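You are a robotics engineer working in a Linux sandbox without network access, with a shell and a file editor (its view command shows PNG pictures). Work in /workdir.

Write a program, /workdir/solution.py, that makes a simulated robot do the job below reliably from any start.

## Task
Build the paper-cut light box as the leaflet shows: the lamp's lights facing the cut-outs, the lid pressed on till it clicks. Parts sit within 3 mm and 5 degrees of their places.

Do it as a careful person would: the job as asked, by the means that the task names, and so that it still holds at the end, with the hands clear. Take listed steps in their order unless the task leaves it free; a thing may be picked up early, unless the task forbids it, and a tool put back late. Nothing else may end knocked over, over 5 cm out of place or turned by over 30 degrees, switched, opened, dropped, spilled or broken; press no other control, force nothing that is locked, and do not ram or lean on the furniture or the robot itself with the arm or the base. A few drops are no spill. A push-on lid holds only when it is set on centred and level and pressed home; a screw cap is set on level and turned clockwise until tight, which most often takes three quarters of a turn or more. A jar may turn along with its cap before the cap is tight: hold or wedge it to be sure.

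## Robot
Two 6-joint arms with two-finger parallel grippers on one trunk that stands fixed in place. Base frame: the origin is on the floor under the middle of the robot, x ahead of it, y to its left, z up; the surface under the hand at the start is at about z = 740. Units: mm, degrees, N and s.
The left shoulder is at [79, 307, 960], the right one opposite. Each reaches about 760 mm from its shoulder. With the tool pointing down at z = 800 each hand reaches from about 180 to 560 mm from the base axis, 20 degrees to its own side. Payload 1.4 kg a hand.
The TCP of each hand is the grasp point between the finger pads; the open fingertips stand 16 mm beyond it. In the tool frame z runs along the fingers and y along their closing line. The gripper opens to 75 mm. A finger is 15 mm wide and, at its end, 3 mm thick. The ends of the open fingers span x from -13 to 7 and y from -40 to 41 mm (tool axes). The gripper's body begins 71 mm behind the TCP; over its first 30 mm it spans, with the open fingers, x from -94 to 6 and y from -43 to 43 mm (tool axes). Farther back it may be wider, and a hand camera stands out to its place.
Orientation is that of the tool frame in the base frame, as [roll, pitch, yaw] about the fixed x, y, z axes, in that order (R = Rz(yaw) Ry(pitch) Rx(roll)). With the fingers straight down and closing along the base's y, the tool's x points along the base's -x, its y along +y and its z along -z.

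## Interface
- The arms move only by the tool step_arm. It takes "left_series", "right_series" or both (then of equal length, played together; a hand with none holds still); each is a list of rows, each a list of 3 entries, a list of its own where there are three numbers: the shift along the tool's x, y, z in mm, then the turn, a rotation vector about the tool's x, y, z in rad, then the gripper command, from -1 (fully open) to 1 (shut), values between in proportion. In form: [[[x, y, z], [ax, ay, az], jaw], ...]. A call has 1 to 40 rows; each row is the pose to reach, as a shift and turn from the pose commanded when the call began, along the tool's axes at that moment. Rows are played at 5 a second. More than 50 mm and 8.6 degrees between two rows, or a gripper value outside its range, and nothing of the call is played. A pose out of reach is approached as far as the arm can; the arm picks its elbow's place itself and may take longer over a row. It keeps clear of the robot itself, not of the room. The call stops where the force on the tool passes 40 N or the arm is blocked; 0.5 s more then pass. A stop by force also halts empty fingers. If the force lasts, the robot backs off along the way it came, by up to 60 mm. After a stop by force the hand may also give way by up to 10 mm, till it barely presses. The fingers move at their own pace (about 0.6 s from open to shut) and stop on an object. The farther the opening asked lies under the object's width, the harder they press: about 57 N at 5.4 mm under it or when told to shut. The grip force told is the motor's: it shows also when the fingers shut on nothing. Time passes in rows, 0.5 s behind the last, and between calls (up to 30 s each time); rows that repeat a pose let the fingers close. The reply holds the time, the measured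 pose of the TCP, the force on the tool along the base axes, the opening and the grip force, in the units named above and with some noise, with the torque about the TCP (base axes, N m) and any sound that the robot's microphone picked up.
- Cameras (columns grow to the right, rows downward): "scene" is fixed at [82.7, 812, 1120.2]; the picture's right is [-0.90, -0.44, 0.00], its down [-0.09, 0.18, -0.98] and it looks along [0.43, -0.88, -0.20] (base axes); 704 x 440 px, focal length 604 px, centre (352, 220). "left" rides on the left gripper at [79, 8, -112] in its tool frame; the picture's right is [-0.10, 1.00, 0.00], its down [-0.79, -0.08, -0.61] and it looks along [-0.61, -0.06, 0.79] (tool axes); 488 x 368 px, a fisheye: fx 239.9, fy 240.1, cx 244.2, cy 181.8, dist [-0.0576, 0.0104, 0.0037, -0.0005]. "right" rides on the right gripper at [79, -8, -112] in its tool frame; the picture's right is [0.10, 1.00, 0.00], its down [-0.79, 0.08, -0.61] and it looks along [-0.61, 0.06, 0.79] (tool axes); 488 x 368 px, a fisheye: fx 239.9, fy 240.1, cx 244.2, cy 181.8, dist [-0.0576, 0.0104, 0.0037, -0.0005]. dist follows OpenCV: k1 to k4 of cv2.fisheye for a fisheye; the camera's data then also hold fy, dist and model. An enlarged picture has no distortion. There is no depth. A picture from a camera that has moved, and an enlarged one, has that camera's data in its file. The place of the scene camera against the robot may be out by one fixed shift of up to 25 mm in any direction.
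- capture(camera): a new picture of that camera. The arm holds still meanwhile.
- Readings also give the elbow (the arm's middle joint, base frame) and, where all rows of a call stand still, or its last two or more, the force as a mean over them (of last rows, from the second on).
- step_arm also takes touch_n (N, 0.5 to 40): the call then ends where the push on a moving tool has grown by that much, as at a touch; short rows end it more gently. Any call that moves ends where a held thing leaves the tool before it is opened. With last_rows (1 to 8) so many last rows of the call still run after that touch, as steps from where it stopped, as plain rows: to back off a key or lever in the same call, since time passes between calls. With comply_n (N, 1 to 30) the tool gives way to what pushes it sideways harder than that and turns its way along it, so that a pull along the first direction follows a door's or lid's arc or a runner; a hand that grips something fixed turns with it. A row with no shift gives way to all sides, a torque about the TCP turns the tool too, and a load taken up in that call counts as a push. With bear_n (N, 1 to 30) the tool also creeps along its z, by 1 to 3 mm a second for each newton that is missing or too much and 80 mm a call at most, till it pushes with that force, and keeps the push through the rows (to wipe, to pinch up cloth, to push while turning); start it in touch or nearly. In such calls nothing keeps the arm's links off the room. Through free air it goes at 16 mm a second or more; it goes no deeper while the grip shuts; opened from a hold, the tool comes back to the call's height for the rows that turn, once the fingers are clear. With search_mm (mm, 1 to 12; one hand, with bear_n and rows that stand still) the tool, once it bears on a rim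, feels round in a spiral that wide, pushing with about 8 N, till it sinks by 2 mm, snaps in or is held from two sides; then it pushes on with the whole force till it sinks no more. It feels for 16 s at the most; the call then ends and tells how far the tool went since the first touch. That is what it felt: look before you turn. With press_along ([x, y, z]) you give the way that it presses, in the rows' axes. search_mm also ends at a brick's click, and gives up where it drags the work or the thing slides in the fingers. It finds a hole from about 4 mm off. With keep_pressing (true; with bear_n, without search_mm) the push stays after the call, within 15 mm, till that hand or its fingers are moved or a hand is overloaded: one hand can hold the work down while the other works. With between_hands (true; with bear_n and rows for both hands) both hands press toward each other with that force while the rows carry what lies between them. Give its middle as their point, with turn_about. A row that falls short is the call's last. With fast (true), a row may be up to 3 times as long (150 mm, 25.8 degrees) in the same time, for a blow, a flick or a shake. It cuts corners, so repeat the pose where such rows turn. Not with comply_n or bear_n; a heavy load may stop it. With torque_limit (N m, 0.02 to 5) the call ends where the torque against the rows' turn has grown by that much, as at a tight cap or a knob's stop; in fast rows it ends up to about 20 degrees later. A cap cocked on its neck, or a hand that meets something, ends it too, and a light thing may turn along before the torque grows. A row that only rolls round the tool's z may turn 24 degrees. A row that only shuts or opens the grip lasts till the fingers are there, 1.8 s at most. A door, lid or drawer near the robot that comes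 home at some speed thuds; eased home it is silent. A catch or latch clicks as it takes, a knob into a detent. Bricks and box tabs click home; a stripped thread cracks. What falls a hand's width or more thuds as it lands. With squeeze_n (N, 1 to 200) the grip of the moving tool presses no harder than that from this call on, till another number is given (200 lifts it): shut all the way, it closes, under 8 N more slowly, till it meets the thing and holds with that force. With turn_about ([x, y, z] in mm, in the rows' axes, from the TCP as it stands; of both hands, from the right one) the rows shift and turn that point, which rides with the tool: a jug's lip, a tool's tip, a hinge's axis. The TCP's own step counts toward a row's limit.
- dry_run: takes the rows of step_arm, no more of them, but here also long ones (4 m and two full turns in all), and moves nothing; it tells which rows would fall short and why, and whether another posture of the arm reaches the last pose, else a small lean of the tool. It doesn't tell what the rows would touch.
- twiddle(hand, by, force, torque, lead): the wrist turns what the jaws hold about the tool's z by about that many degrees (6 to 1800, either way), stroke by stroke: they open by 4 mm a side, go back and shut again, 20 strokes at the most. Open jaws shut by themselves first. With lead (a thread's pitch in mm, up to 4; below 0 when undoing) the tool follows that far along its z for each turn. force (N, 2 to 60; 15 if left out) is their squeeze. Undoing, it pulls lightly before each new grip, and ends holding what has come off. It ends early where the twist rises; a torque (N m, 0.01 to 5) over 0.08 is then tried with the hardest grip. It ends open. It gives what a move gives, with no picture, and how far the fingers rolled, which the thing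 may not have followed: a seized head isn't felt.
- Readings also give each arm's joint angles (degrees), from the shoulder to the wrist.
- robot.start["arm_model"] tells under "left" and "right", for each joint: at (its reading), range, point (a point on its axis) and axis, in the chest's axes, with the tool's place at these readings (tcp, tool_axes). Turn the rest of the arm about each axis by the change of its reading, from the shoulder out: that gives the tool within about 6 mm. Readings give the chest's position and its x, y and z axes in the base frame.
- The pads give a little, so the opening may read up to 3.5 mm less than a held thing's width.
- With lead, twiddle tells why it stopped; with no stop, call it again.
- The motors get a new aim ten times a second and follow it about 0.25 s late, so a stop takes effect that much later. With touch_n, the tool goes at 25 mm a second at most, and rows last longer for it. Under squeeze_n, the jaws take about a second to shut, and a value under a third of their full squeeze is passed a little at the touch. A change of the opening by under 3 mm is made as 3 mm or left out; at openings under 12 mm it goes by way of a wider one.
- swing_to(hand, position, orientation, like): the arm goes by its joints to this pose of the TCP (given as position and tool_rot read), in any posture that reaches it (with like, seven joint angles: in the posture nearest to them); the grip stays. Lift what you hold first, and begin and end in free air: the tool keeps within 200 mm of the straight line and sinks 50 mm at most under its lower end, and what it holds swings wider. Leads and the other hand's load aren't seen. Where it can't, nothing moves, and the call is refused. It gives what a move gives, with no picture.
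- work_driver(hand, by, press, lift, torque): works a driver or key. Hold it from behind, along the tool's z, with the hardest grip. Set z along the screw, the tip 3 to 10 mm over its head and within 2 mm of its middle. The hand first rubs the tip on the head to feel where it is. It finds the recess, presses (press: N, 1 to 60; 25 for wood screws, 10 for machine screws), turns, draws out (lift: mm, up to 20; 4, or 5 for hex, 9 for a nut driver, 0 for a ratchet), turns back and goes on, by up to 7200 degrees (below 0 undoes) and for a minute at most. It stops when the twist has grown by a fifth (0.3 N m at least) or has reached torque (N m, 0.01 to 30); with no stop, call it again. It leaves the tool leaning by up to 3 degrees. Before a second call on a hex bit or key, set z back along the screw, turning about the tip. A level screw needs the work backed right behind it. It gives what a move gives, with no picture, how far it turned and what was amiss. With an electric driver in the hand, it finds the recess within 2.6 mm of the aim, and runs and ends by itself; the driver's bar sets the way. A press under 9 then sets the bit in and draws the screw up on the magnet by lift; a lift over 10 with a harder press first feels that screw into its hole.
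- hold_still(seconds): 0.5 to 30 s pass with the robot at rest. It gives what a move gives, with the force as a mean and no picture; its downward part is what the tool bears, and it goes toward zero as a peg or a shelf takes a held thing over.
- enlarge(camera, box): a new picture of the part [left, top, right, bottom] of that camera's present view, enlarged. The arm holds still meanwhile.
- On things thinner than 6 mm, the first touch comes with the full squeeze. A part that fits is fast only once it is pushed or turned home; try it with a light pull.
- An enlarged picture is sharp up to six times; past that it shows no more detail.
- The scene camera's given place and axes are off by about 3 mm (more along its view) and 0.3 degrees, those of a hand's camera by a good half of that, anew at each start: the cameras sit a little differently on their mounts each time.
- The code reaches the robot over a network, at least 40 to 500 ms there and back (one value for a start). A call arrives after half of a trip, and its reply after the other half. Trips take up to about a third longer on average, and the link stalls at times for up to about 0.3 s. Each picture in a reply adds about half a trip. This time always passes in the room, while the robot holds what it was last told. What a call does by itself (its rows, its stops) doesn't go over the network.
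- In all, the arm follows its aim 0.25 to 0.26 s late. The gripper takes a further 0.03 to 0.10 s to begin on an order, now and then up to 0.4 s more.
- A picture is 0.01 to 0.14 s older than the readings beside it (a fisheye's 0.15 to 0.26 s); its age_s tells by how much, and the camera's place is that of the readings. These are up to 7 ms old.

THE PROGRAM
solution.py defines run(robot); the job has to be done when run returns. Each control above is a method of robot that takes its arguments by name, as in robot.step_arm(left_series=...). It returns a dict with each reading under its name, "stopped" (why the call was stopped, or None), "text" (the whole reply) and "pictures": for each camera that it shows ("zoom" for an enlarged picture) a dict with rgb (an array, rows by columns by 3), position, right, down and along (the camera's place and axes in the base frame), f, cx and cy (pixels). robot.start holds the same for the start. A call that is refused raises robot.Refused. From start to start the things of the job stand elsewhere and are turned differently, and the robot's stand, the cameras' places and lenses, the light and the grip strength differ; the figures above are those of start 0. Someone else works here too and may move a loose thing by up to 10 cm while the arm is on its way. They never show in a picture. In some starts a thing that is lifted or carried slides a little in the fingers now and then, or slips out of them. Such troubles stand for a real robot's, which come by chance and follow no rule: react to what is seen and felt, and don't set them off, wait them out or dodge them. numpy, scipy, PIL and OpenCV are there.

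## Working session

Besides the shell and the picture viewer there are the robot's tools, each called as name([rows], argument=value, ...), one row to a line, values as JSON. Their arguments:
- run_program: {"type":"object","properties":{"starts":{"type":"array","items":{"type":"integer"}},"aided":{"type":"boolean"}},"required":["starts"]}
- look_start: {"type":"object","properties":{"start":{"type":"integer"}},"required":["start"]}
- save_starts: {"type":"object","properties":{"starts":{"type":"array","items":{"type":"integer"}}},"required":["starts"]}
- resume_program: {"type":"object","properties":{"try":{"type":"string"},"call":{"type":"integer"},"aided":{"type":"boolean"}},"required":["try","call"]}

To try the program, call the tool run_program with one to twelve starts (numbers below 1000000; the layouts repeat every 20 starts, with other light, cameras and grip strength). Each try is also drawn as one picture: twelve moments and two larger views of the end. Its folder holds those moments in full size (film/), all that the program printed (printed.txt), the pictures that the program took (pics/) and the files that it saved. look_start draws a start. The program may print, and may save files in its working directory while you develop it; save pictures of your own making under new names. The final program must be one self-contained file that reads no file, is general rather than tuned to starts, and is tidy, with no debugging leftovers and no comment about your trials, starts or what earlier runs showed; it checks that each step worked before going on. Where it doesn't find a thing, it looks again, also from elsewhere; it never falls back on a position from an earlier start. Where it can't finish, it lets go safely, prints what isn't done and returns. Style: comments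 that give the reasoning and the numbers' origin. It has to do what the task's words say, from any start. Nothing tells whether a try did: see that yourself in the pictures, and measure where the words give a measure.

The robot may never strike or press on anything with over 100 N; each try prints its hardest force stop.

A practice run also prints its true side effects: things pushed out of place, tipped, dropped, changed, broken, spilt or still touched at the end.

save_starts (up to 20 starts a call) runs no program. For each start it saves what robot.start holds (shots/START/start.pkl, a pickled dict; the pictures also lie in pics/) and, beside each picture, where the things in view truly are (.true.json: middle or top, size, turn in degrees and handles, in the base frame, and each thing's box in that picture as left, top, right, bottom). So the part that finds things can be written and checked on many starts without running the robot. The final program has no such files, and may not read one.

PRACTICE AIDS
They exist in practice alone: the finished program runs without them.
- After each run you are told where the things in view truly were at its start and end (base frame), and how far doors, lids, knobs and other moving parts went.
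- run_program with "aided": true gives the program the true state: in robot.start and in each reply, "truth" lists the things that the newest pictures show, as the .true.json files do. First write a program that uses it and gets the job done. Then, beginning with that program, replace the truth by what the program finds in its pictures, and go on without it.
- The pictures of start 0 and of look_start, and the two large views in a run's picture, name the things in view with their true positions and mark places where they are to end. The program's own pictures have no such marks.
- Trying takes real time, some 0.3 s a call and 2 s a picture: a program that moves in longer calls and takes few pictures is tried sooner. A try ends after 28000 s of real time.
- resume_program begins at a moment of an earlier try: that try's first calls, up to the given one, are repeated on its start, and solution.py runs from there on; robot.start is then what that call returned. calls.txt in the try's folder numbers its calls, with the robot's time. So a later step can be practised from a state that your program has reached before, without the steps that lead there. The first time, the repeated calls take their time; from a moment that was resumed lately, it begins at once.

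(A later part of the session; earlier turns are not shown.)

run_program(starts=[12,0,3,15])

```text
start 12: the program ran to its end; ended at 633 s after 402 calls; force stops 0; side effects: none; picture: runs/013_start12/film.png
truly, at the start (base frame, mm): snowman cut-out middle [390.0, -250.0, 798.0], turned -90.0 degrees; fir tree cut-out middle [280.0, 200.0, 798.0], turned -90.0 degrees; village cut-out middle [280.0, -250.0, 798.0], turned -90.0 degrees; mountain cut-out middle [470.0, 200.0, 798.0], turned -90.0 degrees; night sky cut-out middle [375.0, 200.0, 798.0], turned -90.0 degrees; battery lamp panel middle [485.0, -250.0, 797.0], turned -90.0 degrees; light box lid middle [296.0, 29.0, 767.0], turned -76.0 degrees; light box frame middle [430.0, -25.0, 806.0], turned -90.0 degrees; light box board middle [370.0, -25.0, 753.0], turned -90.0 degrees; light box leaflet middle [637.0, 80.0, 873.0], turned -89.0 degrees
truly, at the end (base frame, mm): snowman cut-out middle [397.0, -27.0, 806.0], turned -90.0 degrees; fir tree cut-out middle [410.0, -28.0, 806.0], turned -90.0 degrees; light box lid middle [432.0, -28.0, 877.0], turned -90.0 degrees
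lr brd 0.91 frm 0.71 [63.  -6.   0.1] anc [293, 259] part 0.81/179 seat [ 0.2 -0.3 98.6 -0.1 -0.3 -0.4] th 56.8 cam low tcp [ 0.6 -2.4 93.2] n [-0.1  0.5] w 14.3
   [67 c351] lr brd 0.94 frm 0.77 [61.9 -5.7 -0.5] anc [291, 250] part 0.79/149 seat [ 0.1 -0.  70.9 -0.4 -0.1  0.3] th 56.9 cam low tcp [ 0.6 -2.8 93.3] n [-0.2  0.4] w 14.3
   [68 c355] lr brd 0.91 frm 0.72 [61.8 -5.6 -0.3] anc [291, 187] part 0.77/86 seat [ 0.7 -0.6 38.7 -0.7  0.2 -0.4] th 57.6 cam low tcp [ 0.3 -3.6 93.9] n [0.1 0.5] w 14.3
  grip right 28.0 -> 28.2 c356
   [69 c361] lr brd 0.76 frm 0.68 [61.2 -5.4 -0.2] anc [753, 526] part 0.80/232 seat [ 1.1  1.   8.2  0.3 -0.3  0. ]
== lid t=783 c361 right 0.0
    search frame 0.41
    mat frame False [59.4 -9.2 -0.   0.  -0.  -0.6]
   [70 c365] r brd 0.74 frm 0.41 [59.4 -9.2 -0.6] anc [258] part 0.86/155 at [-75.5  52.8   0.    0.   -0.   13.9] th 1.5 cam low tcp [ 3.4  2.2 69.6] n [43.8  0.9] w 60.2
   [71 c368] r brd 0.82 frm 0.65 [60.1 -8.8 -0.2] anc [279] part 0.83/151 at [-75.2  53.1   0.    0.   -0.   13.9] th -0.0 cam low tcp [ 2.2 -2.1 50.2] n [44.2 -1. ] w 60.2
   [72 c370] r brd 0.82 frm 0.75 [60.  -6.4 -0.7] anc [283] part 0.82/149 at [-75.1  52.7   0.    0.   -0.   14. ] th 0.1 cam low tcp [ 1.9 -1.8 36.6] n [44.1 -0.2] w 60.2
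  grip right 0 -> 22.8 c371
   [73 c378] lr brd 0.83 frm 0.76 [61.8 -2.8 -0.3] anc [559, 358] part 0.76/524 seat [  0.6   0.9 128.3   0.2   0.1  -0.6] th 0.2 cam low tcp [ 2.9 -1.3 36.3] n [43.9 -0.1] w 22.8
   [74 c383] lr brd 0.81 frm 0.78 [61.9 -2.9 -0.3] anc [457, 373] part 0.74/515 seat [ -0.2  -0.7 119.   -0.2   0.2  -0.1] th 0.3 cam low tcp [ 3.  -1.3 36.3] n [44.  -0.2] w 22.8
   [75 c386] lr brd 0.84 frm 0.76 [62.1 -3.9 -0.3] anc [220, 181] part 0.72/244 seat [  0.7  -0.3 113.8   0.   -0.5   0.1] th 0.4 cam low tcp [ 3.9 -1.2 36.3] n [43.9 -1. ] w 22.8
  press 3 [-2.39, -2.23, 1.92] [ 0.1  0.2  0.7 -0.6 -0.4  0. ]
  press 6 [-2.87, -2.62, 5.12] [ 0.1  0.2  0.8 -0.6 -0.5 -0.1]
  press 9 [-2.71, -2.28, 8.04] [ 0.1  0.3  0.8 -0.7 -0.5 -0. ]
  press 12 [-1.57, -1.11, 11.63] [ 0.1  0.3  0.8 -0.7 -0.6 -0.1]
  press 15 [-3.58, -3.12, 13.49] [ 0.1  0.4  0.9 -0.7 -0.7 -0. ]
   TEXT 392 heard: snap
  press 18 [-3.04, -2.24, 16.45] [ 0.1  0.7  0.8 -0.7 -0.8 -0.1]
  press 0 [1.08, 1.08, 0.55] [ 0.1 -0.3 -0.3 -0.   0.4  0.1]
  grip right 54.0 -> 54.1 c394
   [76 c399] lr brd 0.82 frm 0.77 [62.2 -3.6 -0.2] anc [542, 633] part 0.75/565 seat [  0.8   0.8 109.6   0.1  -0.4  -0.1]
time 902.0727853775024 calls 402

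start 0: the program ran to its end; ended at 351 s after 218 calls; force stops 0; side effects: none; picture: runs/013_start0/film.png
truly, at the start (base frame, mm): snowman cut-out middle [490.0, -300.0, 798.0], turned -90.0 degrees; fir tree cut-out middle [380.0, 150.0, 798.0], turned -90.0 degrees; village cut-out middle [380.0, -300.0, 798.0], turned -90.0 degrees; mountain cut-out middle [570.0, 150.0, 798.0], turned -90.0 degrees; night sky cut-out middle [475.0, 150.0, 798.0], turned -90.0 degrees; battery lamp panel middle [585.0, -300.0, 797.0], turned -90.0 degrees; light box lid middle [384.0, -117.0, 767.0], turned 53.0 degrees; light box board middle [470.0, -75.0, 753.0], turned -90.0 degrees; light box frame middle [530.0, -75.0, 806.0], turned -90.0 degrees
truly, at the end (base frame, mm): snowman cut-out middle [493.0, -73.0, 806.0], turned -91.0 degrees; fir tree cut-out middle [506.0, -74.0, 806.0], turned -91.0 degrees; village cut-out middle [518.0, -74.0, 806.0], turned -91.0 degrees; mountain cut-out middle [531.0, -74.0, 806.0], turned -91.0 degrees; night sky cut-out middle [475.0, 150.0, 798.0], turned -90.0 degrees; battery lamp panel middle [585.0, -300.0, 797.0], turned -90.0 degrees; light box lid middle [384.0, -117.0, 767.0], turned 53.0 degrees; light box frame middle [527.0, -74.0, 806.0], turned -91.0 degrees; light box board middle [470.0, -75.0, 753.0], turned -90.0 degrees; light box leaflet middle [759.0, 36.0, 873.0], turned -96.0 degrees
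 [ -2.1 -35.8  89.6] n [1.  0.3] w 38.1
  grip left 0 -> 1.1 c177
    search mountain 0.47
   [37 c187] lr brd 0.83 frm 0.73 [57.6  0.5 -1.2] anc [217, 740] part 0.61/355 seat [ -3.9   2.3 123.3   0.5   0.9  -0.4] th -73.9 cam low tcp [  2.4 -31.9  91.2] n [-0.2  0.7] w 1.1
   [38 c196] lr brd 0.74 frm 0.69 [57.5  0.5 -1.2] anc [194, 737] part 0.60/350 seat [ -1.8   0.3 112.5   0.5  -0.3   0.3] th -73.7 cam low tcp [  2.5 -30.8  91.1] n [-0.2  0.5] w 1.1
   [39 c204] lr brd 0.81 frm 0.75 [57.4  0.6 -1.3] anc [234, 753] part 0.62/349 seat [  0.7  -0.1 118.9   0.2  -1.1   0.3] th -73.9 cam low tcp [  2.6 -30.8  91.3] n [-0.3  0.5] w 1.1
   [40 c208] lr brd 0.68 frm 0.71 [57.3  1.6 -1.5] anc [122, 386] part 0.63/164 seat [ -0.7  -3.3 101.4  -0.4  -0.8  -0.4] th -73.7 cam low tcp [  2.8 -30.1  90.9] n [-0.4  0.7] w 1.1
   [41 c212] lr brd 0.67 frm 0.76 [57.3  1.6 -1.6] anc [133, 407] part 0.61/113 seat [-0.4 -1.8 73.3 -0.9  0.1  0. ] th -73.9 cam low tcp [  2.8 -29.6  91.3] n [-0.4  0.7] w 1.1
   [42 c216] lr brd 0.66 frm 0.67 [57.7  2.9 -1.6] anc [1, 406] part 0.56/41 seat [-1.9 -1.8 45.4  1.  -0.2  0.8] th -75.1 cam low tcp [  3.2 -28.9  90.1] n [-0.4  0.6] w 1.1
  grip left 15.0 -> 15.1 c217
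Traceback (most recent call last):
  File "solution.py", line 6, in run
    try: j.build()
         ~~~~~~~^^
  File "/workdir/lightbox.py", line 1475, in build
    self.fit_panel(part)
    ~~~~~~~~~~~~~~^^^^^^
  File "/workdir/lightbox.py", line 1425, in fit_panel
    self.insert(part)
    ~~~~~~~~~~~^^^^^^
  File "/workdir/lightbox.py", line 1418, in insert
    arm.glide(raised(arm.pose, 25), free=False)
    ~~~~~~~~~^^^^^^^^^^^^^^^^^^^^^^^^^^^^^^^^^^
  File "/workdir/lightbox.py", line 692, in glide
    return self.follow(path, **options)
           ~~~~~~~~~~~^^^^^^^^^^^^^^^^^
  File "/workdir/lightbox.py", line 662, in follow
    reply = self.send(aims[1:] + aims[-1:], **options)
  File "/workdir/lightbox.py", line 640, in send
    reply = self.world.call('step_arm', **{self.name + '_series': rows}, **options)
  File "/workdir/lightbox.py", line 785, in call
    reply = getattr(self.robot, control)(**arguments)
  File "/workdir/dev.py", line 30, in f
    o=getattr(s.r,n)(**k); s.i+=1
Refused: row 1 steps farther than a row can; nothing moved

time 522.6265225410461 calls 217

start 3: the program ran to its end; ended at 177 s after 128 calls; force stops 0; side effects: glow white is still touched; picture: runs/013_start3/film.png
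truly, at the start (base frame, mm): snowman cut-out middle [540.0, -150.0, 798.0], turned -90.0 degrees; fir tree cut-out middle [430.0, 300.0, 798.0], turned -90.0 degrees; village cut-out middle [430.0, -150.0, 798.0], turned -90.0 degrees; mountain cut-out middle [620.0, 300.0, 798.0], turned -90.0 degrees; night sky cut-out middle [525.0, 300.0, 798.0], turned -90.0 degrees; battery lamp panel middle [635.0, -150.0, 797.0], turned -90.0 degrees; light box lid middle [450.0, 84.0, 767.0], turned 75.0 degrees
truly, at the end (base frame, mm): snowman cut-out middle [549.0, 85.0, 912.0], turned -90.0 degrees; fir tree cut-out middle [430.0, 300.0, 798.0], turned -90.0 degrees; village cut-out middle [430.0, -150.0, 798.0], turned -90.0 degrees; mountain cut-out middle [620.0, 300.0, 798.0], turned -90.0 degrees; night sky cut-out middle [525.0, 300.0, 798.0], turned -90.0 degrees; battery lamp panel middle [635.0, -150.0, 797.0], turned -90.0 degrees; light box lid middle [450.0, 84.0, 767.0], turned 75.0 degrees; light box frame middle [580.0, 76.0, 806.0], turned -90.0 degrees; light box board middle [520.0, 75.0, 753.0], turned -90.0 degrees; light box leaflet middle [789.0, 31.0, 873.0], turned -89.0 degrees
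 0.2] th 71.0 cam low tcp [-0.4  2.  95.1] n [0.3 0.8] w 1.1
   [13 c91] lr brd 0.63 frm 0.55 [60.1  8.8  0.2] anc [667, 306] part 0.61/362 seat [  1.3   2.9 120.2   0.4  -0.9   0.5] th 71.1 cam low tcp [-0.3  1.  95.4] n [0.3 0.8] w 1.1
   [14 c99] lr brd 0.65 frm 0.55 [60.   8.9  0.2] anc [643, 297] part 0.64/364 seat [ -0.8   0.8 120.9   1.    0.4  -0.3] th 71.0 cam low tcp [-0.2  0.7 95.3] n [0.1 0.7] w 1.1
   [15 c107] lr brd 0.62 frm 0.56 [60.   8.6  0.3] anc [628, 316] part 0.64/361 seat [ -1.   -0.7 118.2   0.7  -0.6   0.2] th 71.2 cam low tcp [-0.2  1.8 94.9] n [-0.1  0.7] w 1.1
   [16 c115] lr brd 0.64 frm 0.57 [60.   8.8  0.2] anc [656, 304] part 0.64/359 seat [  2.1   0.8 119.4   1.6  -1.7   0.7] th 71.0 cam low tcp [-0.1  2.1 95. ] n [-0.1  0.7] w 1.1
   [17 c123] lr brd 0.66 frm 0.56 [60.1  8.6  0.2] anc [649, 288] part 0.65/362 seat [  1.1   0.7 121.4   1.8  -1.3  -0.4] th 70.9 cam low tcp [-0.   1.8 94.8] n [-0.1  0.7] w 1.1
   [18 c127] lr brd 0.69 frm 0.58 [59.8  9.1  0.1] anc [436, 147] part 0.68/206 seat [  4.8   2.8 113.6   2.   -1.2   0.7] th 71.4 cam low tcp [-0.  -0.1 94.8] n [0.  0.8] w 1.1
  FAIL slide_down
Traceback (most recent call last):
  File "solution.py", line 6, in run
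    try: j.build()
         ~~~~~~~^^
  File "/workdir/lightbox.py", line 1475, in build
    self.fit_panel(part)
    ~~~~~~~~~~~~~~^^^^^^
  File "/workdir/lightbox.py", line 1425, in fit_panel
    self.insert(part)
    ~~~~~~~~~~~^^^^^^
  File "/workdir/lightbox.py", line 1412, in insert
    arm.glide(raised(arm.pose, HOVER - part.pose[2, 3]), step=4, free=False)
    ~~~~~~~~~^^^^^^^^^^^^^^^^^^^^^^^^^^^^^^^^^^^^^^^^^^^^^^^^^^^^^^^^^^^^^^^
  File "/workdir/lightbox.py", line 692, in glide
    return self.follow(path, **options)
           ~~~~~~~~~~~^^^^^^^^^^^^^^^^^
  File "/workdir/lightbox.py", line 662, in follow
    reply = self.send(aims[1:] + aims[-1:], **options)
  File "/workdir/lightbox.py", line 640, in send
    reply = self.world.call('step_arm', **{self.name + '_series': rows}, **options)
  File "/workdir/lightbox.py", line 785, in call
    reply = getattr(self.robot, control)(**arguments)
  File "/workdir/dev.py", line 30, in f
    o=getattr(s.r,n)(**k); s.i+=1
Refused: row 2 steps farther than a row can; nothing moved

time 228.50517416000366 calls 127

start 15: the program ran to its end; ended at 194 s after 109 calls; force stops 0; side effects: glow green is still touched; picture: runs/013_start15/film.png
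truly, at the start (base frame, mm): snowman cut-out middle [540.0, -300.0, 798.0], turned -90.0 degrees; fir tree cut-out middle [430.0, 150.0, 798.0], turned -90.0 degrees; village cut-out middle [430.0, -300.0, 798.0], turned -90.0 degrees; mountain cut-out middle [620.0, 150.0, 798.0], turned -90.0 degrees; night sky cut-out middle [525.0, 150.0, 798.0], turned -90.0 degrees; battery lamp panel middle [635.0, -300.0, 797.0], turned -90.0 degrees; light box lid middle [410.0, -50.0, 767.0], turned -103.0 degrees
truly, at the end (base frame, mm): snowman cut-out middle [545.0, -76.0, 807.0], turned -90.0 degrees; fir tree cut-out middle [562.0, -86.0, 912.0], turned -90.0 degrees; village cut-out middle [430.0, -300.0, 798.0], turned -90.0 degrees; mountain cut-out middle [620.0, 150.0, 798.0], turned -90.0 degrees; night sky cut-out middle [525.0, 150.0, 798.0], turned -90.0 degrees; battery lamp panel middle [635.0, -300.0, 797.0], turned -90.0 degrees; light box lid middle [410.0, -50.0, 767.0], turned -103.0 degrees; light box frame middle [580.0, -76.0, 807.0], turned -90.0 degrees; light box board middle [520.0, -75.0, 753.0], turned -90.0 degrees; light box leaflet middle [826.0, -156.0, 873.0], turned -94.0 degrees
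] w 38.1
  grip left 0 -> 1.0 c60
   [14 c71] lr brd 0.70 frm 0.56 [60.2 -5.8  0.3] anc [213, 812] part 0.75/385 seat [  2.1  -1.2 132.   -0.6  -0.7  -0.3] th -71.8 cam low tcp [ -0.5 -19.2  96. ] n [-0.1  0.1] w 1.0
   [15 c80] lr brd 0.72 frm 0.56 [60.1 -6.2  0.3] anc [240, 790] part 0.74/382 seat [  1.6   1.  116.6  -0.7   0.3   0.3] th -71.7 cam low tcp [ -0.6 -20.8  95.9] n [-0.1  0.2] w 1.0
   [16 c88] lr brd 0.68 frm 0.58 [60.2 -6.6  0.3] anc [232, 805] part 0.72/381 seat [  2.5   0.1 118.3  -1.5  -0.    0.1] th -71.8 cam low tcp [ -0.6 -21.6  95.5] n [-0.1  0.2] w 1.0
   [17 c96] lr brd 0.71 frm 0.62 [60.3 -6.3  0.3] anc [251, 801] part 0.72/381 seat [ -2.   -0.3 120.   -1.9   1.2  -0.1] th -71.5 cam low tcp [ -0.8 -22.9  95.8] n [-0.   0.3] w 1.0
   [18 c104] lr brd 0.72 frm 0.61 [60.3 -6.1  0.3] anc [256, 811] part 0.73/382 seat [  0.7  -0.4 120.8  -2.2   0.2  -0.4] th -71.4 cam low tcp [ -0.7 -23.   95.8] n [-0.1  0.3] w 1.0
   [19 c108] lr brd 0.75 frm 0.57 [61.  -5.9 -0.3] anc [123, 473] part 0.79/194 seat [  6.2  -4.8 114.6  -2.1  -2.5  -0.9] th -72.9 cam low tcp [ -0.1 -17.7  94.2] n [-0.   0.4] w 1.0
  FAIL slide_down
Traceback (most recent call last):
  File "solution.py", line 6, in run
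    try: j.build()
         ~~~~~~~^^
  File "/workdir/lightbox.py", line 1475, in build
    self.fit_panel(part)
    ~~~~~~~~~~~~~~^^^^^^
  File "/workdir/lightbox.py", line 1425, in fit_panel
    self.insert(part)
    ~~~~~~~~~~~^^^^^^
  File "/workdir/lightbox.py", line 1412, in insert
    arm.glide(raised(arm.pose, HOVER - part.pose[2, 3]), step=4, free=False)
    ~~~~~~~~~^^^^^^^^^^^^^^^^^^^^^^^^^^^^^^^^^^^^^^^^^^^^^^^^^^^^^^^^^^^^^^^
  File "/workdir/lightbox.py", line 692, in glide
    return self.follow(path, **options)
           ~~~~~~~~~~~^^^^^^^^^^^^^^^^^
  File "/workdir/lightbox.py", line 662, in follow
    reply = self.send(aims[1:] + aims[-1:], **options)
  File "/workdir/lightbox.py", line 640, in send
    reply = self.world.call('step_arm', **{self.name + '_series': rows}, **options)
  File "/workdir/lightbox.py", line 785, in call
    reply = getattr(self.robot, control)(**arguments)
  File "/workdir/dev.py", line 30, in f
    o=getattr(s.r,n)(**k); s.i+=1
Refused: row 1 steps farther than a row can; nothing moved

time 238.1760115623474 calls 108
```

```bash
cd /workdir; cut -c1-190 runs/013_start12/printed.txt | head -95; 
```

```text
   [1 c8] lr brd 0.82 frm 0.74 [60.5 -0.5  0.1] anc [575, 597]
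    mat lid True [-74.3  53.3   0.   -0.   -0.   14.4]
board [370.45 -24.64 746.63   0.02  -0.05  -0.43] [('snowman', array([  20., -225.])), ('fir tree', array([-90., 225.])), ('village', array([ -90., -225.])), ('mountain', array([100., 225.])
== snowman t=43 c8 right th 52.0 cam low tcp [ 0.   7.4 95.9] (0, np.True_)
    search snowman 0.42
   [2 c11] r brd 0.76 frm 0.72 [58.7  4.4  0.9] anc [352] part 0.71/86 at [  20.1 -224.8    0.     0.     0.2    0. ] th 51.9 cam low tcp [  4.4   6.7 128.4] n [1.1 0.5] w 38.1
   [3 c13] r brd 0.78 frm 0.90 [58.6  4.6  1. ] anc [357] part 0.70/82 at [  20.  -224.9    0.     0.     0.    -0.1] th 52.2 cam low tcp [  0.7   7.4 111.3] n [ 0.2 -0.1] w 38.1
   [4 c15] r brd 0.76 frm 0.91 [58.8  4.5  1. ] anc [320] part 0.64/79 at [  20.1 -225.1    0.     0.1    0.    -0.1] th 52.1 cam low tcp [-0.1  7.2 96.8] n [-0.4 -0. ] w 38.1
  grip right 0 -> 1.0 c16
   [5 c26] lr brd 0.76 frm 0.81 [59.9 -1.1  0.1] anc [812, 688] part 0.65/395 seat [ -2.5   1.6 123.3  -0.3   0.7   0.9] th 51.9 cam low tcp [ 1.2  6.6 96.1] n [-0.2  0.3] w 1.0
   [6 c35] lr brd 0.76 frm 0.82 [59.9 -1.2  0. ] anc [805, 691] part 0.66/388 seat [ -0.9   1.3 118.3   0.2  -0.3   0.3] th 52.0 cam low tcp [ 1.1  6.8 96.2] n [-0.1  0.3] w 1.0
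   [7 c40] lr brd 0.77 frm 0.82 [59.9 -1.3  0. ] anc [804, 687] part 0.65/388 seat [ -0.4   0.6 118.9   0.6  -0.1   0.2] th 52.0 cam low tcp [ 1.1  6.8 96.2] n [-0.1  0.3] w 1.0
   [8 c44] lr brd 0.79 frm 0.80 [59.9 -2.1  0. ] anc [459, 338] part 0.65/186 seat [  4.    1.1 108.5   0.8  -0.3  -0.5] th 52.1 cam low tcp [ 0.9  6.4 95.2] n [0.5 0.3] w 1.0
  FAIL slide_down
   [9 c51] lr brd 0.77 frm 0.81 [60.  -1.9  0.1] anc [828, 692] part 0.69/427 seat [  1.1  -3.6 119.5  -1.5  -0.   -0.2] th 52.8 cam low tcp [ 1.   7.3 95.9] n [-0.   0.3] w 1.0
   [10 c60] lr brd 0.77 frm 0.81 [60.4 -1.4  0.2] anc [830, 673] part 0.69/428 seat [ -0.3   2.4 119.5   0.7  -0.6   0.5] th 52.8 cam low tcp [ 1.   7.2 95.9] n [-0.   0.3] w 1.0
   [11 c68] lr brd 0.76 frm 0.81 [60.3 -1.4  0.2] anc [827, 666] part 0.58/426 seat [ -0.2   0.3 119.2   0.9  -0.4   0.1] th 52.7 cam low tcp [ 1.   7.3 95.9] n [-0.   0.3] w 1.0
   [12 c72] lr brd 0.77 frm 0.80 [60.2 -2.8  0.1] anc [403, 376] part 0.63/168 seat [ 0.6 -0.4 97.1  0.3 -0.3  0.1] th 52.7 cam low tcp [ 1.1  6.2 95.9] n [-0.1  0.2] w 1.0
   [13 c75] lr brd 0.78 frm 0.78 [60.3 -3.   0.3] anc [396, 416] part 0.71/164 seat [-0.7 -0.4 68.2 -1.4  0.1 -0.2] th 53.6 cam low tcp [ 1.   4.9 96.6] n [0.2 0.2] w 1.0
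   [14 c79] lr brd 0.80 frm 0.73 [60.4 -2.8  0.2] anc [369, 305] part 0.68/96 seat [-1.4  1.1 38.3  0.7  1.3 -0.6] th 53.0 cam low tcp [-0.1  5.9 95.9] n [1.6 0.4] w 1.0
  grip right 15.0 -> 15.0 c80
   [15 c85] lr brd 0.78 frm 0.80 [60.8 -1.6  0.4] anc [936, 956] part 0.80/133 seat [-0.  -0.2  9.7 -0.5  0.1  0.2]
== fir tree t=177 c85 left th -56.0 cam low tcp [-0.   3.3 94.9] (0, np.True_)
   [16 c88] l brd 0.74 frm 0.71 [60.5 -4.2  0.6] anc [438] part 0.73/80 at [-90.3 224.8   0.    0.   -0.3  -0. ] th -55.4 cam low tcp [ -6.6   4.9 124.8] n [-1.1 -0.8] w 38.1
   [17 c92] l brd 0.74 frm 0.74 [60.7 -4.6  0.6] anc [411] part 0.75/78 at [-90.7 224.8  -0.    0.   -0.2  -0.2] th -56.2 cam low tcp [  0.1   5.5 109.9] n [0.6 0.4] w 38.1
   [18 c94] l brd 0.75 frm 0.76 [60.8 -5.1  0.6] anc [410] part 0.79/82 at [-90.9 224.7  -0.    0.   -0.2  -0.3] th -56.3 cam low tcp [-0.9  4.4 95.5] n [-0.4  0. ] w 38.1
  grip left 0 -> 1.0 c95
   [19 c106] lr brd 0.79 frm 0.83 [60.1 -0.2  0.3] anc [688, 733] part 0.66/400 seat [ -0.   -4.2 131.1   0.3  -0.6   0.4] th -56.2 cam low tcp [-0.6  3.9 94.1] n [-0.1 -0.2] w 1.0
   [20 c112] lr brd 0.82 frm 0.84 [59.9 -0.3  0.3] anc [631, 743] part 0.74/383 seat [  0.4  -0.5 120.4  -0.3   0.5  -0. ] th -56.0 cam low tcp [-1.1  3.4 94. ] n [0.  0.1] w 1.0
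   [21 c116] lr brd 0.76 frm 0.77 [60.8  1.1  0.1] anc [366, 376] part 0.72/158 seat [ 0.3  0.7 96.5  0.2  0.3 -0.1] th -56.7 cam low tcp [-0.8  4.4 94.8] n [-0.1  0.2] w 1.0
   [22 c119] lr brd 0.77 frm 0.75 [60.6  1.2  0.2] anc [372, 373] part 0.73/123 seat [ 0.1  0.3 69.7  0.3 -0.1  0.2] th -56.9 cam low tcp [-0.9  4.6 95. ] n [-0.1  0.3] w 1.0
   [23 c123] lr brd 0.77 frm 0.74 [59.9  1.2  0.4] anc [226, 384] part 0.71/65 seat [ 0.2 -0.9 39.5 -0.1 -0.6  0.2] th -57.0 cam low tcp [-1.   5.3 95.1] n [-0.1  0.1] w 1.0
  grip left 15.0 -> 15.0 c124
   [24 c129] lr brd 0.77 frm 0.70 [59.6 -0.9  0.7] anc [477, 999] part 0.69/192 seat [-0.7 -0.3  9.5 -0.1 -0.1 -0.4]
== village t=290 c129 left th -72.0 cam low tcp [-0.  -4.8 95.9] (0, np.True_)
    search frame 0.00
   [25 c133] l brd 0.85 frm 0.00 [59.6 -0.9  0.7] anc [116] part 0.79/52 at [ -90.1 -225.2   -0.     0.     0.1   -0.2] th -70.8 cam low tcp [ -1.1  -3.3 129.1] n [-0.5  0.1] w 38.1
    search frame 0.00
   [26 c135] l brd 0.81 frm 0.00 [59.6 -0.9  0.7] anc [132] part 0.55/75 at [ -90.2 -225.1   -0.     0.     0.1   -0.2] th -71.7 cam low tcp [ -1.4  -0.2 110.4] n [ 0.1 -1.2] w 38.1
    search frame 0.00
   [27 c140] l brd 0.80 frm 0.00 [59.6 -0.9  0.7] anc [149] part 0.66/94 at [ -90.3 -225.6   -0.     0.    -0.3   -0.5] th -70.9 cam low tcp [ 0.4 -3.1 89. ] n [-1.1  0.5] w 38.1
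  grip left 0 -> 1.0 c144
   [28 c153] lr brd 0.80 frm 0.80 [60.1 -1.2  0.6] anc [309, 798] part 0.62/361 seat [ -3.9  -1.6 132.    0.1   0.3  -0. ] th -70.8 cam low tcp [-0.3 -4.3 93.9] n [-0.2 -0.2] w 1.0
   [29 c160] lr brd 0.76 frm 0.80 [59.7 -1.2  0.5] anc [371, 812] part 0.76/361 seat [  0.    0.4 119.6  -0.4  -0.4  -0.1] th -70.9 cam low tcp [-0.8 -4.1 93.8] n [-0.1  0.1] w 1.0
   [30 c164] lr brd 0.77 frm 0.74 [59.8 -1.4  0.5] anc [166, 435] part 0.73/173 seat [  3.9  -2.  108.3  -0.5  -1.1  -0.2] th -71.6 cam low tcp [-0.5 -4.  93.1] n [0.1 0.3] w 1.0
  FAIL slide_down
   [31 c170] lr brd 0.76 frm 0.80 [60.1  0.3  0.4] anc [369, 729] part 0.73/363 seat [  4.6   0.7 123.5   0.3  -0.9   0.3] th -71.5 cam low tcp [-0.9 -4.1 93.3] n [-0.1  0.1] w 1.0
   [32 c179] lr brd 0.78 frm 0.80 [59.9  0.1  0.5] anc [379, 736] part 0.72/357 seat [  0.4   2.4 118.2   0.3  -0.6   0.6] th -71.6 cam low tcp [-0.8 -4.4 93.8] n [-0.1  0.1] w 1.0
   [33 c187] lr brd 0.78 frm 0.80 [60.   0.2  0.4] anc [370, 728] part 0.73/360 seat [  0.   -0.5 121.3  -0.4  -0.9  -0.1] th -71.7 cam low tcp [-0.8 -4.1 93.6] n [-0.1  0.1] w 1.0
   [34 c190] lr brd 0.76 frm 0.74 [60.2  1.7  0.3] anc [202, 335] part 0.71/164 seat [ 0.3 -0.4 97.3  0.5 -0.6 -0. ] th -72.2 cam low tcp [-0.5 -2.9 92.8] n [-0.4  0.1] w 1.0
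   [35 c193] lr brd 0.69 frm 0.75 [60.   1.6  0.1] anc [161, 340] part 0.66/106 seat [-0.  -0.6 70.8  1.  -0.6  0.1] th -73.2 cam low tcp [-0.4 -1.1 92.5] n [-0.6  0.1] w 1.0
   [36 c196] lr brd 0.76 frm 0.78 [59.8  1.6  0.2] anc [47, 346] part 0.66/55 seat [ 0.1  0.3 39.4  0.4  0.4  0.6] th -72.9 cam low tcp [-0.7 -2.6 93.3] n [-0.4 -0.2] w 1.0
  grip left 15.0 -> 15.0 c197
   [37 c202] lr brd 0.70 frm 0.75 [60.   0.8  0.5] anc [136, 931] part 0.80/93 seat [ 0.1 -0.1  8.5  0.2 -0.  -0. ]
== mountain t=433 c202 left th -60.0 cam low tcp [-0.   3.9 94. ] (0, np.True_)
   [38 c205] l brd 0.70 frm 0.78 [60.9 -3.8  1.1] anc [311] part 0.71/67 at [100.1 225.4  -0.   -0.    0.    0.1] th -60.1 cam low tcp [ -0.9   1.6 130.8] n [ 0.3 -0.2] w 38.1
   [39 c210] l brd 0.75 frm 0.78 [61.1 -3.7  1. ] anc [285] part 0.75/68 at [100.3 225.2  -0.   -0.    0.1   0. ] th -60.9 cam low tcp [  0.1   4.2 107.4] n [-0.3  0.2] w 38.1
   [40 c213] l brd 0.78 frm 0.76 [61.3 -3.8  1.1] anc [285] part 0.77/81 at [100.4 224.9  -0.   -0.    0.1   0. ] th -60.1 cam low tcp [-0.2  6.5 91.2] n [-0.2  0.3] w 38.1
  grip left 0 -> 1.0 c215
   [41 c223] lr brd 0.80 frm 0.80 [60.3 -0.   0.5] anc [515, 708] part 0.79/425 seat [ -0.8   0.1 127.3   0.3   0.6   0.6] th -60.0 cam low tcp [-1.   3.1 94.2] n [-0.  0.] w 1.0
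   [42 c229] lr brd 0.82 frm 0.81 [59.9  0.1  0.5] anc [502, 707] part 0.75/431 seat [ -0.1  -1.3 120.4  -0.3  -0.3  -0.3] th -59.8 cam low tcp [-1.   3.  94.3] n [-0.  0.] w 1.0
   [43 c232] lr brd 0.85 frm 0.75 [60.3  1.1  0.4] anc [280, 300] part 0.74/173 seat [ 0.6 -0.  96.1  0.1 -0.2  0. ] th -59.9 cam low tcp [-0.8  3.9 94.6] n [-0.2 -0. ] w 1.0
   [44 c235] lr brd 0.85 frm 0.68 [60.2  0.8  0.4] anc [235, 306] part 0.72/141 seat [ 0.1 -0.7 71.  -0.1 -0.2  0.3] th -59.8 cam low tcp [-1.   3.8 95.1] n [-0.1 -0. ] w 1.0
   [45 c238] lr brd 0.84 frm 0.70 [60.1  1.   0.3] anc [154, 328] part 0.65/81 seat [ 0.1 -1.1 39.1  0.7 -0.1  0.2] th -60.7 cam low tcp [-0.9  6.  94.7] n [ 0.  -0.1] w 1.0
  grip left 15.0 -> 15.0 c239
   [46 c244] lr brd 0.80 frm 0.75 [60.2  0.3  0.6] anc [426, 877] part 0.63/214 seat [ 0.3  0.1  8.4 -0.2 -0.  -0.3]
== night sky t=536 c244 left th -68.0 cam low tcp [-0.  -5.2 97. ] (0, np.True_)
   [47 c247] l brd 0.84 frm 0.97 [60.4 -3.4  0.7] anc [241] part 0.91/53 at [  4.9 224.7   0.    0.   -0.2  -0.2] th -67.9 cam low tcp [  0.3  -6.1 130.9] n [ 0.3 -0.4] w 38.1
   [48 c249] l brd 0.77 frm 0.98 [60.9 -3.6  0.9] anc [269] part 0.89/67 at [  5.  224.6   0.    0.   -0.1  -0.2] th -68.2 cam low tcp [  0.7  -4.6 113.3] n [ 0.2 -0. ] w 38.1
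   [49 c251] l brd 0.69 frm 0.97 [60.6 -4.   0.9] anc [275] part 0.86/86 at [  5.  224.2   0.    0.   -0.2  -0.3] th -67.8 cam low tcp [ 1.2 -4.6 97.6] n [-0.   0.7] w 38.1
  grip left 0 -> 1.0 c253
   [50 c262] lr brd 0.81 frm 0.81 [60.3 -0.9  0.6] anc [376, 825] part 0.76/421 seat [  2.3   1.9 128.8   0.7   0.4   0.6] th -67.4 cam low tcp [-1.  -6.3 94.7] n [-0.  -0.3] w 1.0
   [51 c268] lr brd 0.94 frm 0.80 [60.5 -0.6  0.5] anc [413, 826] part 0.79/432 seat [  0.7  -0.4 119.3  -0.2  -0.2   0.1] th -67.4 cam low tcp [-1.  -6.5 94.9] n [-0.  -0.3] w 1.0
   [52 c272] lr brd 0.80 frm 0.73 [62.7 -2.8 -1. ] anc [166, 358] part 0.78/214 seat [  1.2  -1.  105.9  -1.9  -1.1  -0.2] th -68.5 cam low tcp [-0.5 -5.1 95. ] n [-0.2 -0.1] w 1.0
  FAIL slide_down
   [53 c279] lr brd 0.84 frm 0.81 [62.3 -2.8 -0.6] anc [461, 818] part 0.75/410 seat [  1.8   2.2 122.2   1.5  -0.7   0.8] th -67.4 cam low tcp [-1.  -6.2 94.6] n [-0.  -0.3] w 1.0
   [54 c288] lr brd 0.85 frm 0.80 [62.5 -2.8 -0.6] anc [406, 820] part 0.76/416 seat [ -1.6  -1.5 119.4  -0.9   0.6  -0. ] th -67.3 cam low tcp [-1.  -6.4 94.8] n [-0.  -0.3] w 1.0
   [55 c295] lr brd 0.83 frm 0.80 [62.4 -2.8 -0.6] anc [418, 815] part 0.75/416 seat [ -0.5  -0.4 120.6  -1.    0.4  -0. ] th -67.4 cam low tcp [-1.  -6.5 94.6] n [-0.1 -0.3] w 1.0
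   [56 c299] lr brd 0.74 frm 0.72 [62.7 -1.3 -1. ] anc [189, 426] part 0.73/191 seat [ 0.6  1.3 99.3 -0.4 -1.  -0.1] th -67.4 cam low tcp [-0.6 -5.8 94.4] n [-0.3 -0.2] w 1.0
   [57 c303] lr brd 0.75 frm 0.73 [61.9 -0.9 -1.2] anc [205, 432] part 0.73/132 seat [-0.  -0.  70.2 -0.6  0.1 -0.2] th -66.8 cam low tcp [-0.7 -7.9 95.1] n [-0.3  0.1] w 1.0
   [58 c306] lr brd 0.75 frm 0.81 [61.2 -0.8 -1. ] anc [36, 443] part 0.70/68 seat [-0.4  0.9 39.8  0.1 -0.2 -0.8] th -66.9 cam low tcp [-0.8 -7.2 94.6] n [-0.2 -0.1] w 1.0
  grip left 15.0 -> 15.0 c307
   [59 c312] lr brd 0.76 frm 0.74 [62.1 -2.3 -0.5] anc [277, 1063] part 0.57/159 seat [ 0.2  0.6  7.8  0.9  0.  -0.1]
== lamp t=666 c312 right th 56.0 cam low tcp [ 0.  -3.3 92.9] (0, np.True_)
    search lamp 0.42
   [60 c316] r brd 0.83 frm 0.82 [61.4 -1.3 -0.2] anc [246] part 0.82/90 at [ 115.2 -225.1    0.     0.1   -0.     0.1] th 55.7 cam low tcp [  6.6  -5.1 133. ] n [0.6 0.4] w 51.0
   [61 c320] r brd 0.78 frm 0.89 [61.7 -0.5 -0.2] anc [177] part 0.87/45 at [ 115.2 -224.5    0.     0.1    0.1    0.1] th 57.2 cam low tcp [ -1.3  -2.9 106.3] n [-0.4  0.2] w 51.0
   [62 c322] r brd 0.82 frm 0.89 [62.4 -0.8 -0.1] anc [214] part 0.96/85 at [ 115.2 -223.6    0.     0.1    0.2    0.2] th 56.2 cam low tcp [ 0.3 -5.  93. ] n [-0.4  0.3] w 51.0
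  grip right 0 -> 14.3 c323
   [63 c333] lr brd 0.79 frm 0.70 [63.  -3.3 -0. ] anc [550, 486] part 0.78/440 seat [ -2.3  -5.4 119.9  -1.3   1.5   0.3] th 56.0 cam low tcp [ 0.5 -1.4 93.5] n [-0.1  0.5] w 14.3
   [64 c340] lr brd 0.78 frm 0.71 [63.3 -5.3 -0.2] anc [541, 463] part 0.77/444 seat [ -0.6   0.2 116.7  -0.    0.6   0.2] th 56.1 cam low tcp [ 0.6 -1.3 93. ] n [-0.2  0.5] w 14.3
   [65 c345] lr brd 0.81 frm 0.71 [63.7 -5.1 -0. ] anc [561, 399] part 0.77/432 seat [ -0.2   0.5 120.3   0.1   0.2   0.2] th 56.3 cam low tcp [ 0.6 -1.7 92.9] n [-0.2  0.5] w 14.3
   [66 c348] lr brd 0.91 frm 0.71 [63.  -6.   0.1] anc [293, 259] part 0.81/179 seat [ 0.2 -0.3 98.6 -0.1 -0.3 -0.4] th 56.8 cam low tcp [ 0.6 -2.4 93.2] n [-0.1  0.5] w 14.3
   [67 c351] lr brd 0.94 frm 0.77 [61.9 -5.7 -0.5] anc [291, 250] part 0.79/149 seat [ 0.1 -0.  70.9 -0.4 -0.1  0.3] th 56.9 cam low tcp [ 0.6 -2.8 93.3] n [-0.2  0.4] w 14.3
   [68 c355] lr brd 0.91 frm 0.72 [61.8 -5.6 -0.3] anc [291, 187] part 0.77/86 seat [ 0.7 -0.6 38.7 -0.7  0.2 -0.4] th 57.6 cam low tcp [ 0.3 -3.6 93.9] n [0.1 0.5] w 14.3
```

```bash
cd /workdir && cut -c1-190 runs/013_start3/printed.txt | head -30; cut -c1-190 runs/013_start15/printed.txt | head -28
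```

```text
   [1 c8] lr brd 0.83 frm 0.65 [60.9 -0.4  0.1] anc [606, 503]
    mat lid True [-69.5   9.3   0.    0.   -0.  -14.6]
board [526.57  73.9  747.14  -0.02  -0.05   0.38] [('snowman', array([  20., -225.])), ('fir tree', array([-90., 225.])), ('village', array([ -90., -225.])), ('mountain', array([100., 225.])
== snowman t=49 c8 right th 72.0 cam low tcp [ 0.  -5.2 95.9] (0, np.True_)
   [2 c11] r brd 0.77 frm 0.95 [60.3  5.6  0. ] anc [296] part 0.68/50 at [  20.1 -225.2    0.    -0.     0.5   -0.1] th 71.5 cam low tcp [  1.2  -2.7 132. ] n [ 1.1 -0.1] w 38.0
   [3 c16] r brd 0.71 frm 0.99 [60.6  6.1  0.2] anc [309] part 0.67/75 at [  20.4 -224.7    0.    -0.     0.1   -0.1] th 74.1 cam low tcp [ -1.1  -4.6 109. ] n [-1.3 -0. ] w 38.0
   [4 c21] r brd 0.70 frm 0.98 [60.6  6.1  0.2] anc [319] part 0.67/85 at [  20.6 -224.5    0.    -0.     0.1   -0.1] th 71.8 cam low tcp [ 1.3 -8.2 97.3] n [-0.  -0.2] w 38.0
  grip right 0 -> 1.1 c25
   [5 c33] lr brd 0.72 frm 0.54 [60.   7.5  0.2] anc [671, 280] part 0.67/398 seat [  1.3  -2.  133.2   0.1  -1.3   1. ] th 70.7 cam low tcp [-0.1  1.4 94.7] n [0.1 0.8] w 1.1
   [6 c40] lr brd 0.65 frm 0.55 [60.2  7.8  0.1] anc [636, 321] part 0.55/388 seat [ -0.9   0.1 117.2   0.3   0.6  -0.3] th 70.6 cam low tcp [-0.5  1.1 95.2] n [0.4 0.8] w 1.1
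   [7 c48] lr brd 0.61 frm 0.60 [60.1  7.1  0. ] anc [604, 372] part 0.62/387 seat [  1.8   0.1 116.4   0.7  -0.1   0.5] th 70.4 cam low tcp [-0.6  5.  94.3] n [0.4 0.9] w 1.1
   [8 c56] lr brd 0.62 frm 0.58 [60.2  6.9  0.2] anc [579, 354] part 0.62/383 seat [ -2.8  -0.8 118.6  -0.5  -0.3  -0.5] th 70.6 cam low tcp [-0.5  4.1 94.1] n [0.4 0.9] w 1.1
   [9 c64] lr brd 0.62 frm 0.58 [60.1  7.  -0. ] anc [611, 356] part 0.62/385 seat [  2.9   0.8 119.8   0.3  -2.    0.2] th 70.3 cam low tcp [-0.6  4.8 94.4] n [0.5 0.9] w 1.1
   [10 c72] lr brd 0.61 frm 0.59 [60.1  6.7 -0. ] anc [583, 359] part 0.63/381 seat [  1.3  -0.6 119.7   0.2  -1.7  -0.3] th 70.2 cam low tcp [-0.7  5.9 94.6] n [0.4 0.9] w 1.1
   [11 c76] lr brd 0.71 frm 0.55 [60.1  7.2  0.2] anc [326, 151] part 0.66/184 seat [ -0.1   9.5 114.7   1.7  -2.1   1.3] th 71.0 cam low tcp [-0.4  1.2 94.5] n [0.3 0.7] w 1.1
  FAIL slide_down
   [12 c82] lr brd 0.63 frm 0.57 [60.3  8.4  0.1] anc [681, 282] part 0.61/350 seat [  3.9   4.9 122.9  -0.4  -2.    0.2] th 71.0 cam low tcp [-0.4  2.  95.1] n [0.3 0.8] w 1.1
   [13 c91] lr brd 0.63 frm 0.55 [60.1  8.8  0.2] anc [667, 306] part 0.61/362 seat [  1.3   2.9 120.2   0.4  -0.9   0.5] th 71.1 cam low tcp [-0.3  1.  95.4] n [0.3 0.8] w 1.1
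   [14 c99] lr brd 0.65 frm 0.55 [60.   8.9  0.2] anc [643, 297] part 0.64/364 seat [ -0.8   0.8 120.9   1.    0.4  -0.3] th 71.0 cam low tcp [-0.2  0.7 95.3] n [0.1 0.7] w 1.1
   [15 c107] lr brd 0.62 frm 0.56 [60.   8.6  0.3] anc [628, 316] part 0.64/361 seat [ -1.   -0.7 118.2   0.7  -0.6   0.2] th 71.2 cam low tcp [-0.2  1.8 94.9] n [-0.1  0.7] w 1.1
   [16 c115] lr brd 0.64 frm 0.57 [60.   8.8  0.2] anc [656, 304] part 0.64/359 seat [  2.1   0.8 119.4   1.6  -1.7   0.7] th 71.0 cam low tcp [-0.1  2.1 95. ] n [-0.1  0.7] w 1.1
   [17 c123] lr brd 0.66 frm 0.56 [60.1  8.6  0.2] anc [649, 288] part 0.65/362 seat [  1.1   0.7 121.4   1.8  -1.3  -0.4] th 70.9 cam low tcp [-0.   1.8 94.8] n [-0.1  0.7] w 1.1
   [18 c127] lr brd 0.69 frm 0.58 [59.8  9.1  0.1] anc [436, 147] part 0.68/206 seat [  4.8   2.8 113.6   2.   -1.2   0.7] th 71.4 cam low tcp [-0.  -0.1 94.8] n [0.  0.8] w 1.1
  FAIL slide_down
Traceback (most recent call last):
  File "solution.py", line 6, in run
    try: j.build()
         ~~~~~~~^^
  File "/workdir/lightbox.py", line 1475, in build
    self.fit_panel(part)
board [513.9  -69.43 743.53  -0.09  -0.14   1.08] [('snowman', array([  20., -225.])), ('fir tree', array([-90., 225.])), ('village', array([ -90., -225.])), ('mountain', array([100., 225.])
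== snowman t=45 c8 right th 36.0 cam top tcp [ 0.   0.6 98.9] (3, np.True_)
   [2 c10] r brd 0.62 frm 0.75 [60.2  0.4 -0. ] anc [441] part 0.74/114 at [  20.1 -225.1    0.     0.     0.     0. ] th 35.8 cam top tcp [  4.1   0.6 133.3] n [-2.9  3. ] w 38.1
   [3 c14] r brd 0.71 frm 0.80 [59.4  1.   0.4] anc [407] part 0.68/119 at [  20.2 -224.9    0.    -0.    -0.3    0. ] th 36.2 cam top tcp [  1.1  -0.3 114.3] n [-1.6  2.8] w 38.1
   [4 c19] r brd 0.73 frm 0.84 [59.1  1.2  0.6] anc [415] part 0.73/117 at [  20.3 -224.9    0.    -0.    -0.4    0.1] th 35.4 cam top tcp [ 0.2 -1.8 95.8] n [-1.2  2.6] w 38.1
  grip right 0 -> 1.0 c23
   [5 c31] lr brd 0.68 frm 0.76 [60.3 -1.7 -0. ] anc [634, 714] part 0.64/314 seat [ -1.7  -1.5 122.6  -0.3   1.   -0.1] th 35.6 cam top tcp [ 0.7 -0.3 97.6] n [-0.2 -0.2] w 1.0
   [6 c37] lr brd 0.66 frm 0.78 [60.5 -1.6 -0. ] anc [659, 694] part 0.64/324 seat [ -0.1   0.5 119.    0.1   0.2   0. ] th 35.5 cam top tcp [ 0.7 -0.5 97.7] n [-0.2 -0.1] w 1.0
   [7 c40] lr brd 0.72 frm 0.75 [60.4 -1.7 -0. ] anc [323, 449] part 0.65/143 seat [ 0.1  2.4 96.6  1.3  0.3 -0.2] th 34.2 cam top tcp [ 0.8  0.  99.4] n [-0.5 -0. ] w 1.0
   [8 c43] lr brd 0.70 frm 0.77 [60.5 -1.5  0.1] anc [316, 462] part 0.73/145 seat [-0.1 -0.  70.9 -1.4 -0.3 -0.2] th 35.8 cam top tcp [ 1.  -1.2 98.8] n [-0.7 -0.2] w 1.0
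   [9 c46] lr brd 0.68 frm 0.70 [60.2 -0.9  0.3] anc [275, 482] part 0.71/111 seat [-0.   1.4 38.8  0.  -0.2  0. ] th 36.0 cam top tcp [ 0.7 -1.3 99.1] n [-0.6  0. ] w 1.0
  grip right 15.0 -> 15.1 c47
   [10 c52] lr brd 0.67 frm 0.79 [60.7 -0.6  0.3] anc [704, 1007] part 0.84/204 seat [ 0.2  0.2  8.6  0.1  0.  -0.1]
== fir tree t=132 c52 left th -72.0 cam low tcp [ -0.  -14.8  95.9] (0, np.True_)
    search fir tree 0.19
   [11 c55] l brd 0.60 frm 0.65 [61.6 -6.5  0.8] anc [268] part 0.71/57 at [-90.4 224.1  -0.   -0.   -0.5  -0.4] th -71.2 cam low tcp [  1.8 -16.6 125.2] n [-0.4  0. ] w 38.1
   [12 c57] l brd 0.61 frm 0.65 [61.7 -6.8  0.8] anc [279] part 0.73/72 at [-90.5 223.7  -0.   -0.   -0.3  -0.4] th -72.1 cam low tcp [  0.7 -15.5 112.6] n [ 0.4 -0.1] w 38.1
   [13 c59] l brd 0.63 frm 0.61 [61.3 -5.9  0.7] anc [292] part 0.69/90 at [-90.8 223.3  -0.   -0.   -0.4  -0.4] th -72.4 cam low tcp [ -0.2 -14.2  95.9] n [-0.3  0.1] w 38.1
  grip left 0 -> 1.0 c60
   [14 c71] lr brd 0.70 frm 0.56 [60.2 -5.8  0.3] anc [213, 812] part 0.75/385 seat [  2.1  -1.2 132.   -0.6  -0.7  -0.3] th -71.8 cam low tcp [ -0.5 -19.2  96. ] n [-0.1  0.1] w 1.0
   [15 c80] lr brd 0.72 frm 0.56 [60.1 -6.2  0.3] anc [240, 790] part 0.74/382 seat [  1.6   1.  116.6  -0.7   0.3   0.3] th -71.7 cam low tcp [ -0.6 -20.8  95.9] n [-0.1  0.2] w 1.0
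   [16 c88] lr brd 0.68 frm 0.58 [60.2 -6.6  0.3] anc [232, 805] part 0.72/381 seat [  2.5   0.1 118.3  -1.5  -0.    0.1] th -71.8 cam low tcp [ -0.6 -21.6  95.5] n [-0.1  0.2] w 1.0
   [17 c96] lr brd 0.71 frm 0.62 [60.3 -6.3  0.3] anc [251, 801] part 0.72/381 seat [ -2.   -0.3 120.   -1.9   1.2  -0.1] th -71.5 cam low tcp [ -0.8 -22.9  95.8] n [-0.   0.3] w 1.0
   [18 c104] lr brd 0.72 frm 0.61 [60.3 -6.1  0.3] anc [256, 811] part 0.73/382 seat [  0.7  -0.4 120.8  -2.2   0.2  -0.4] th -71.4 cam low tcp [ -0.7 -23.   95.8] n [-0.1  0.3] w 1.0
   [19 c108] lr brd 0.75 frm 0.57 [61.  -5.9 -0.3] anc [123, 473] part 0.79/194 seat [  6.2  -4.8 114.6  -2.1  -2.5  -0.9] th -72.9 cam low tcp [ -0.1 -17.7  94.2] n [-0.   0.4] w 1.0
  FAIL slide_down
```

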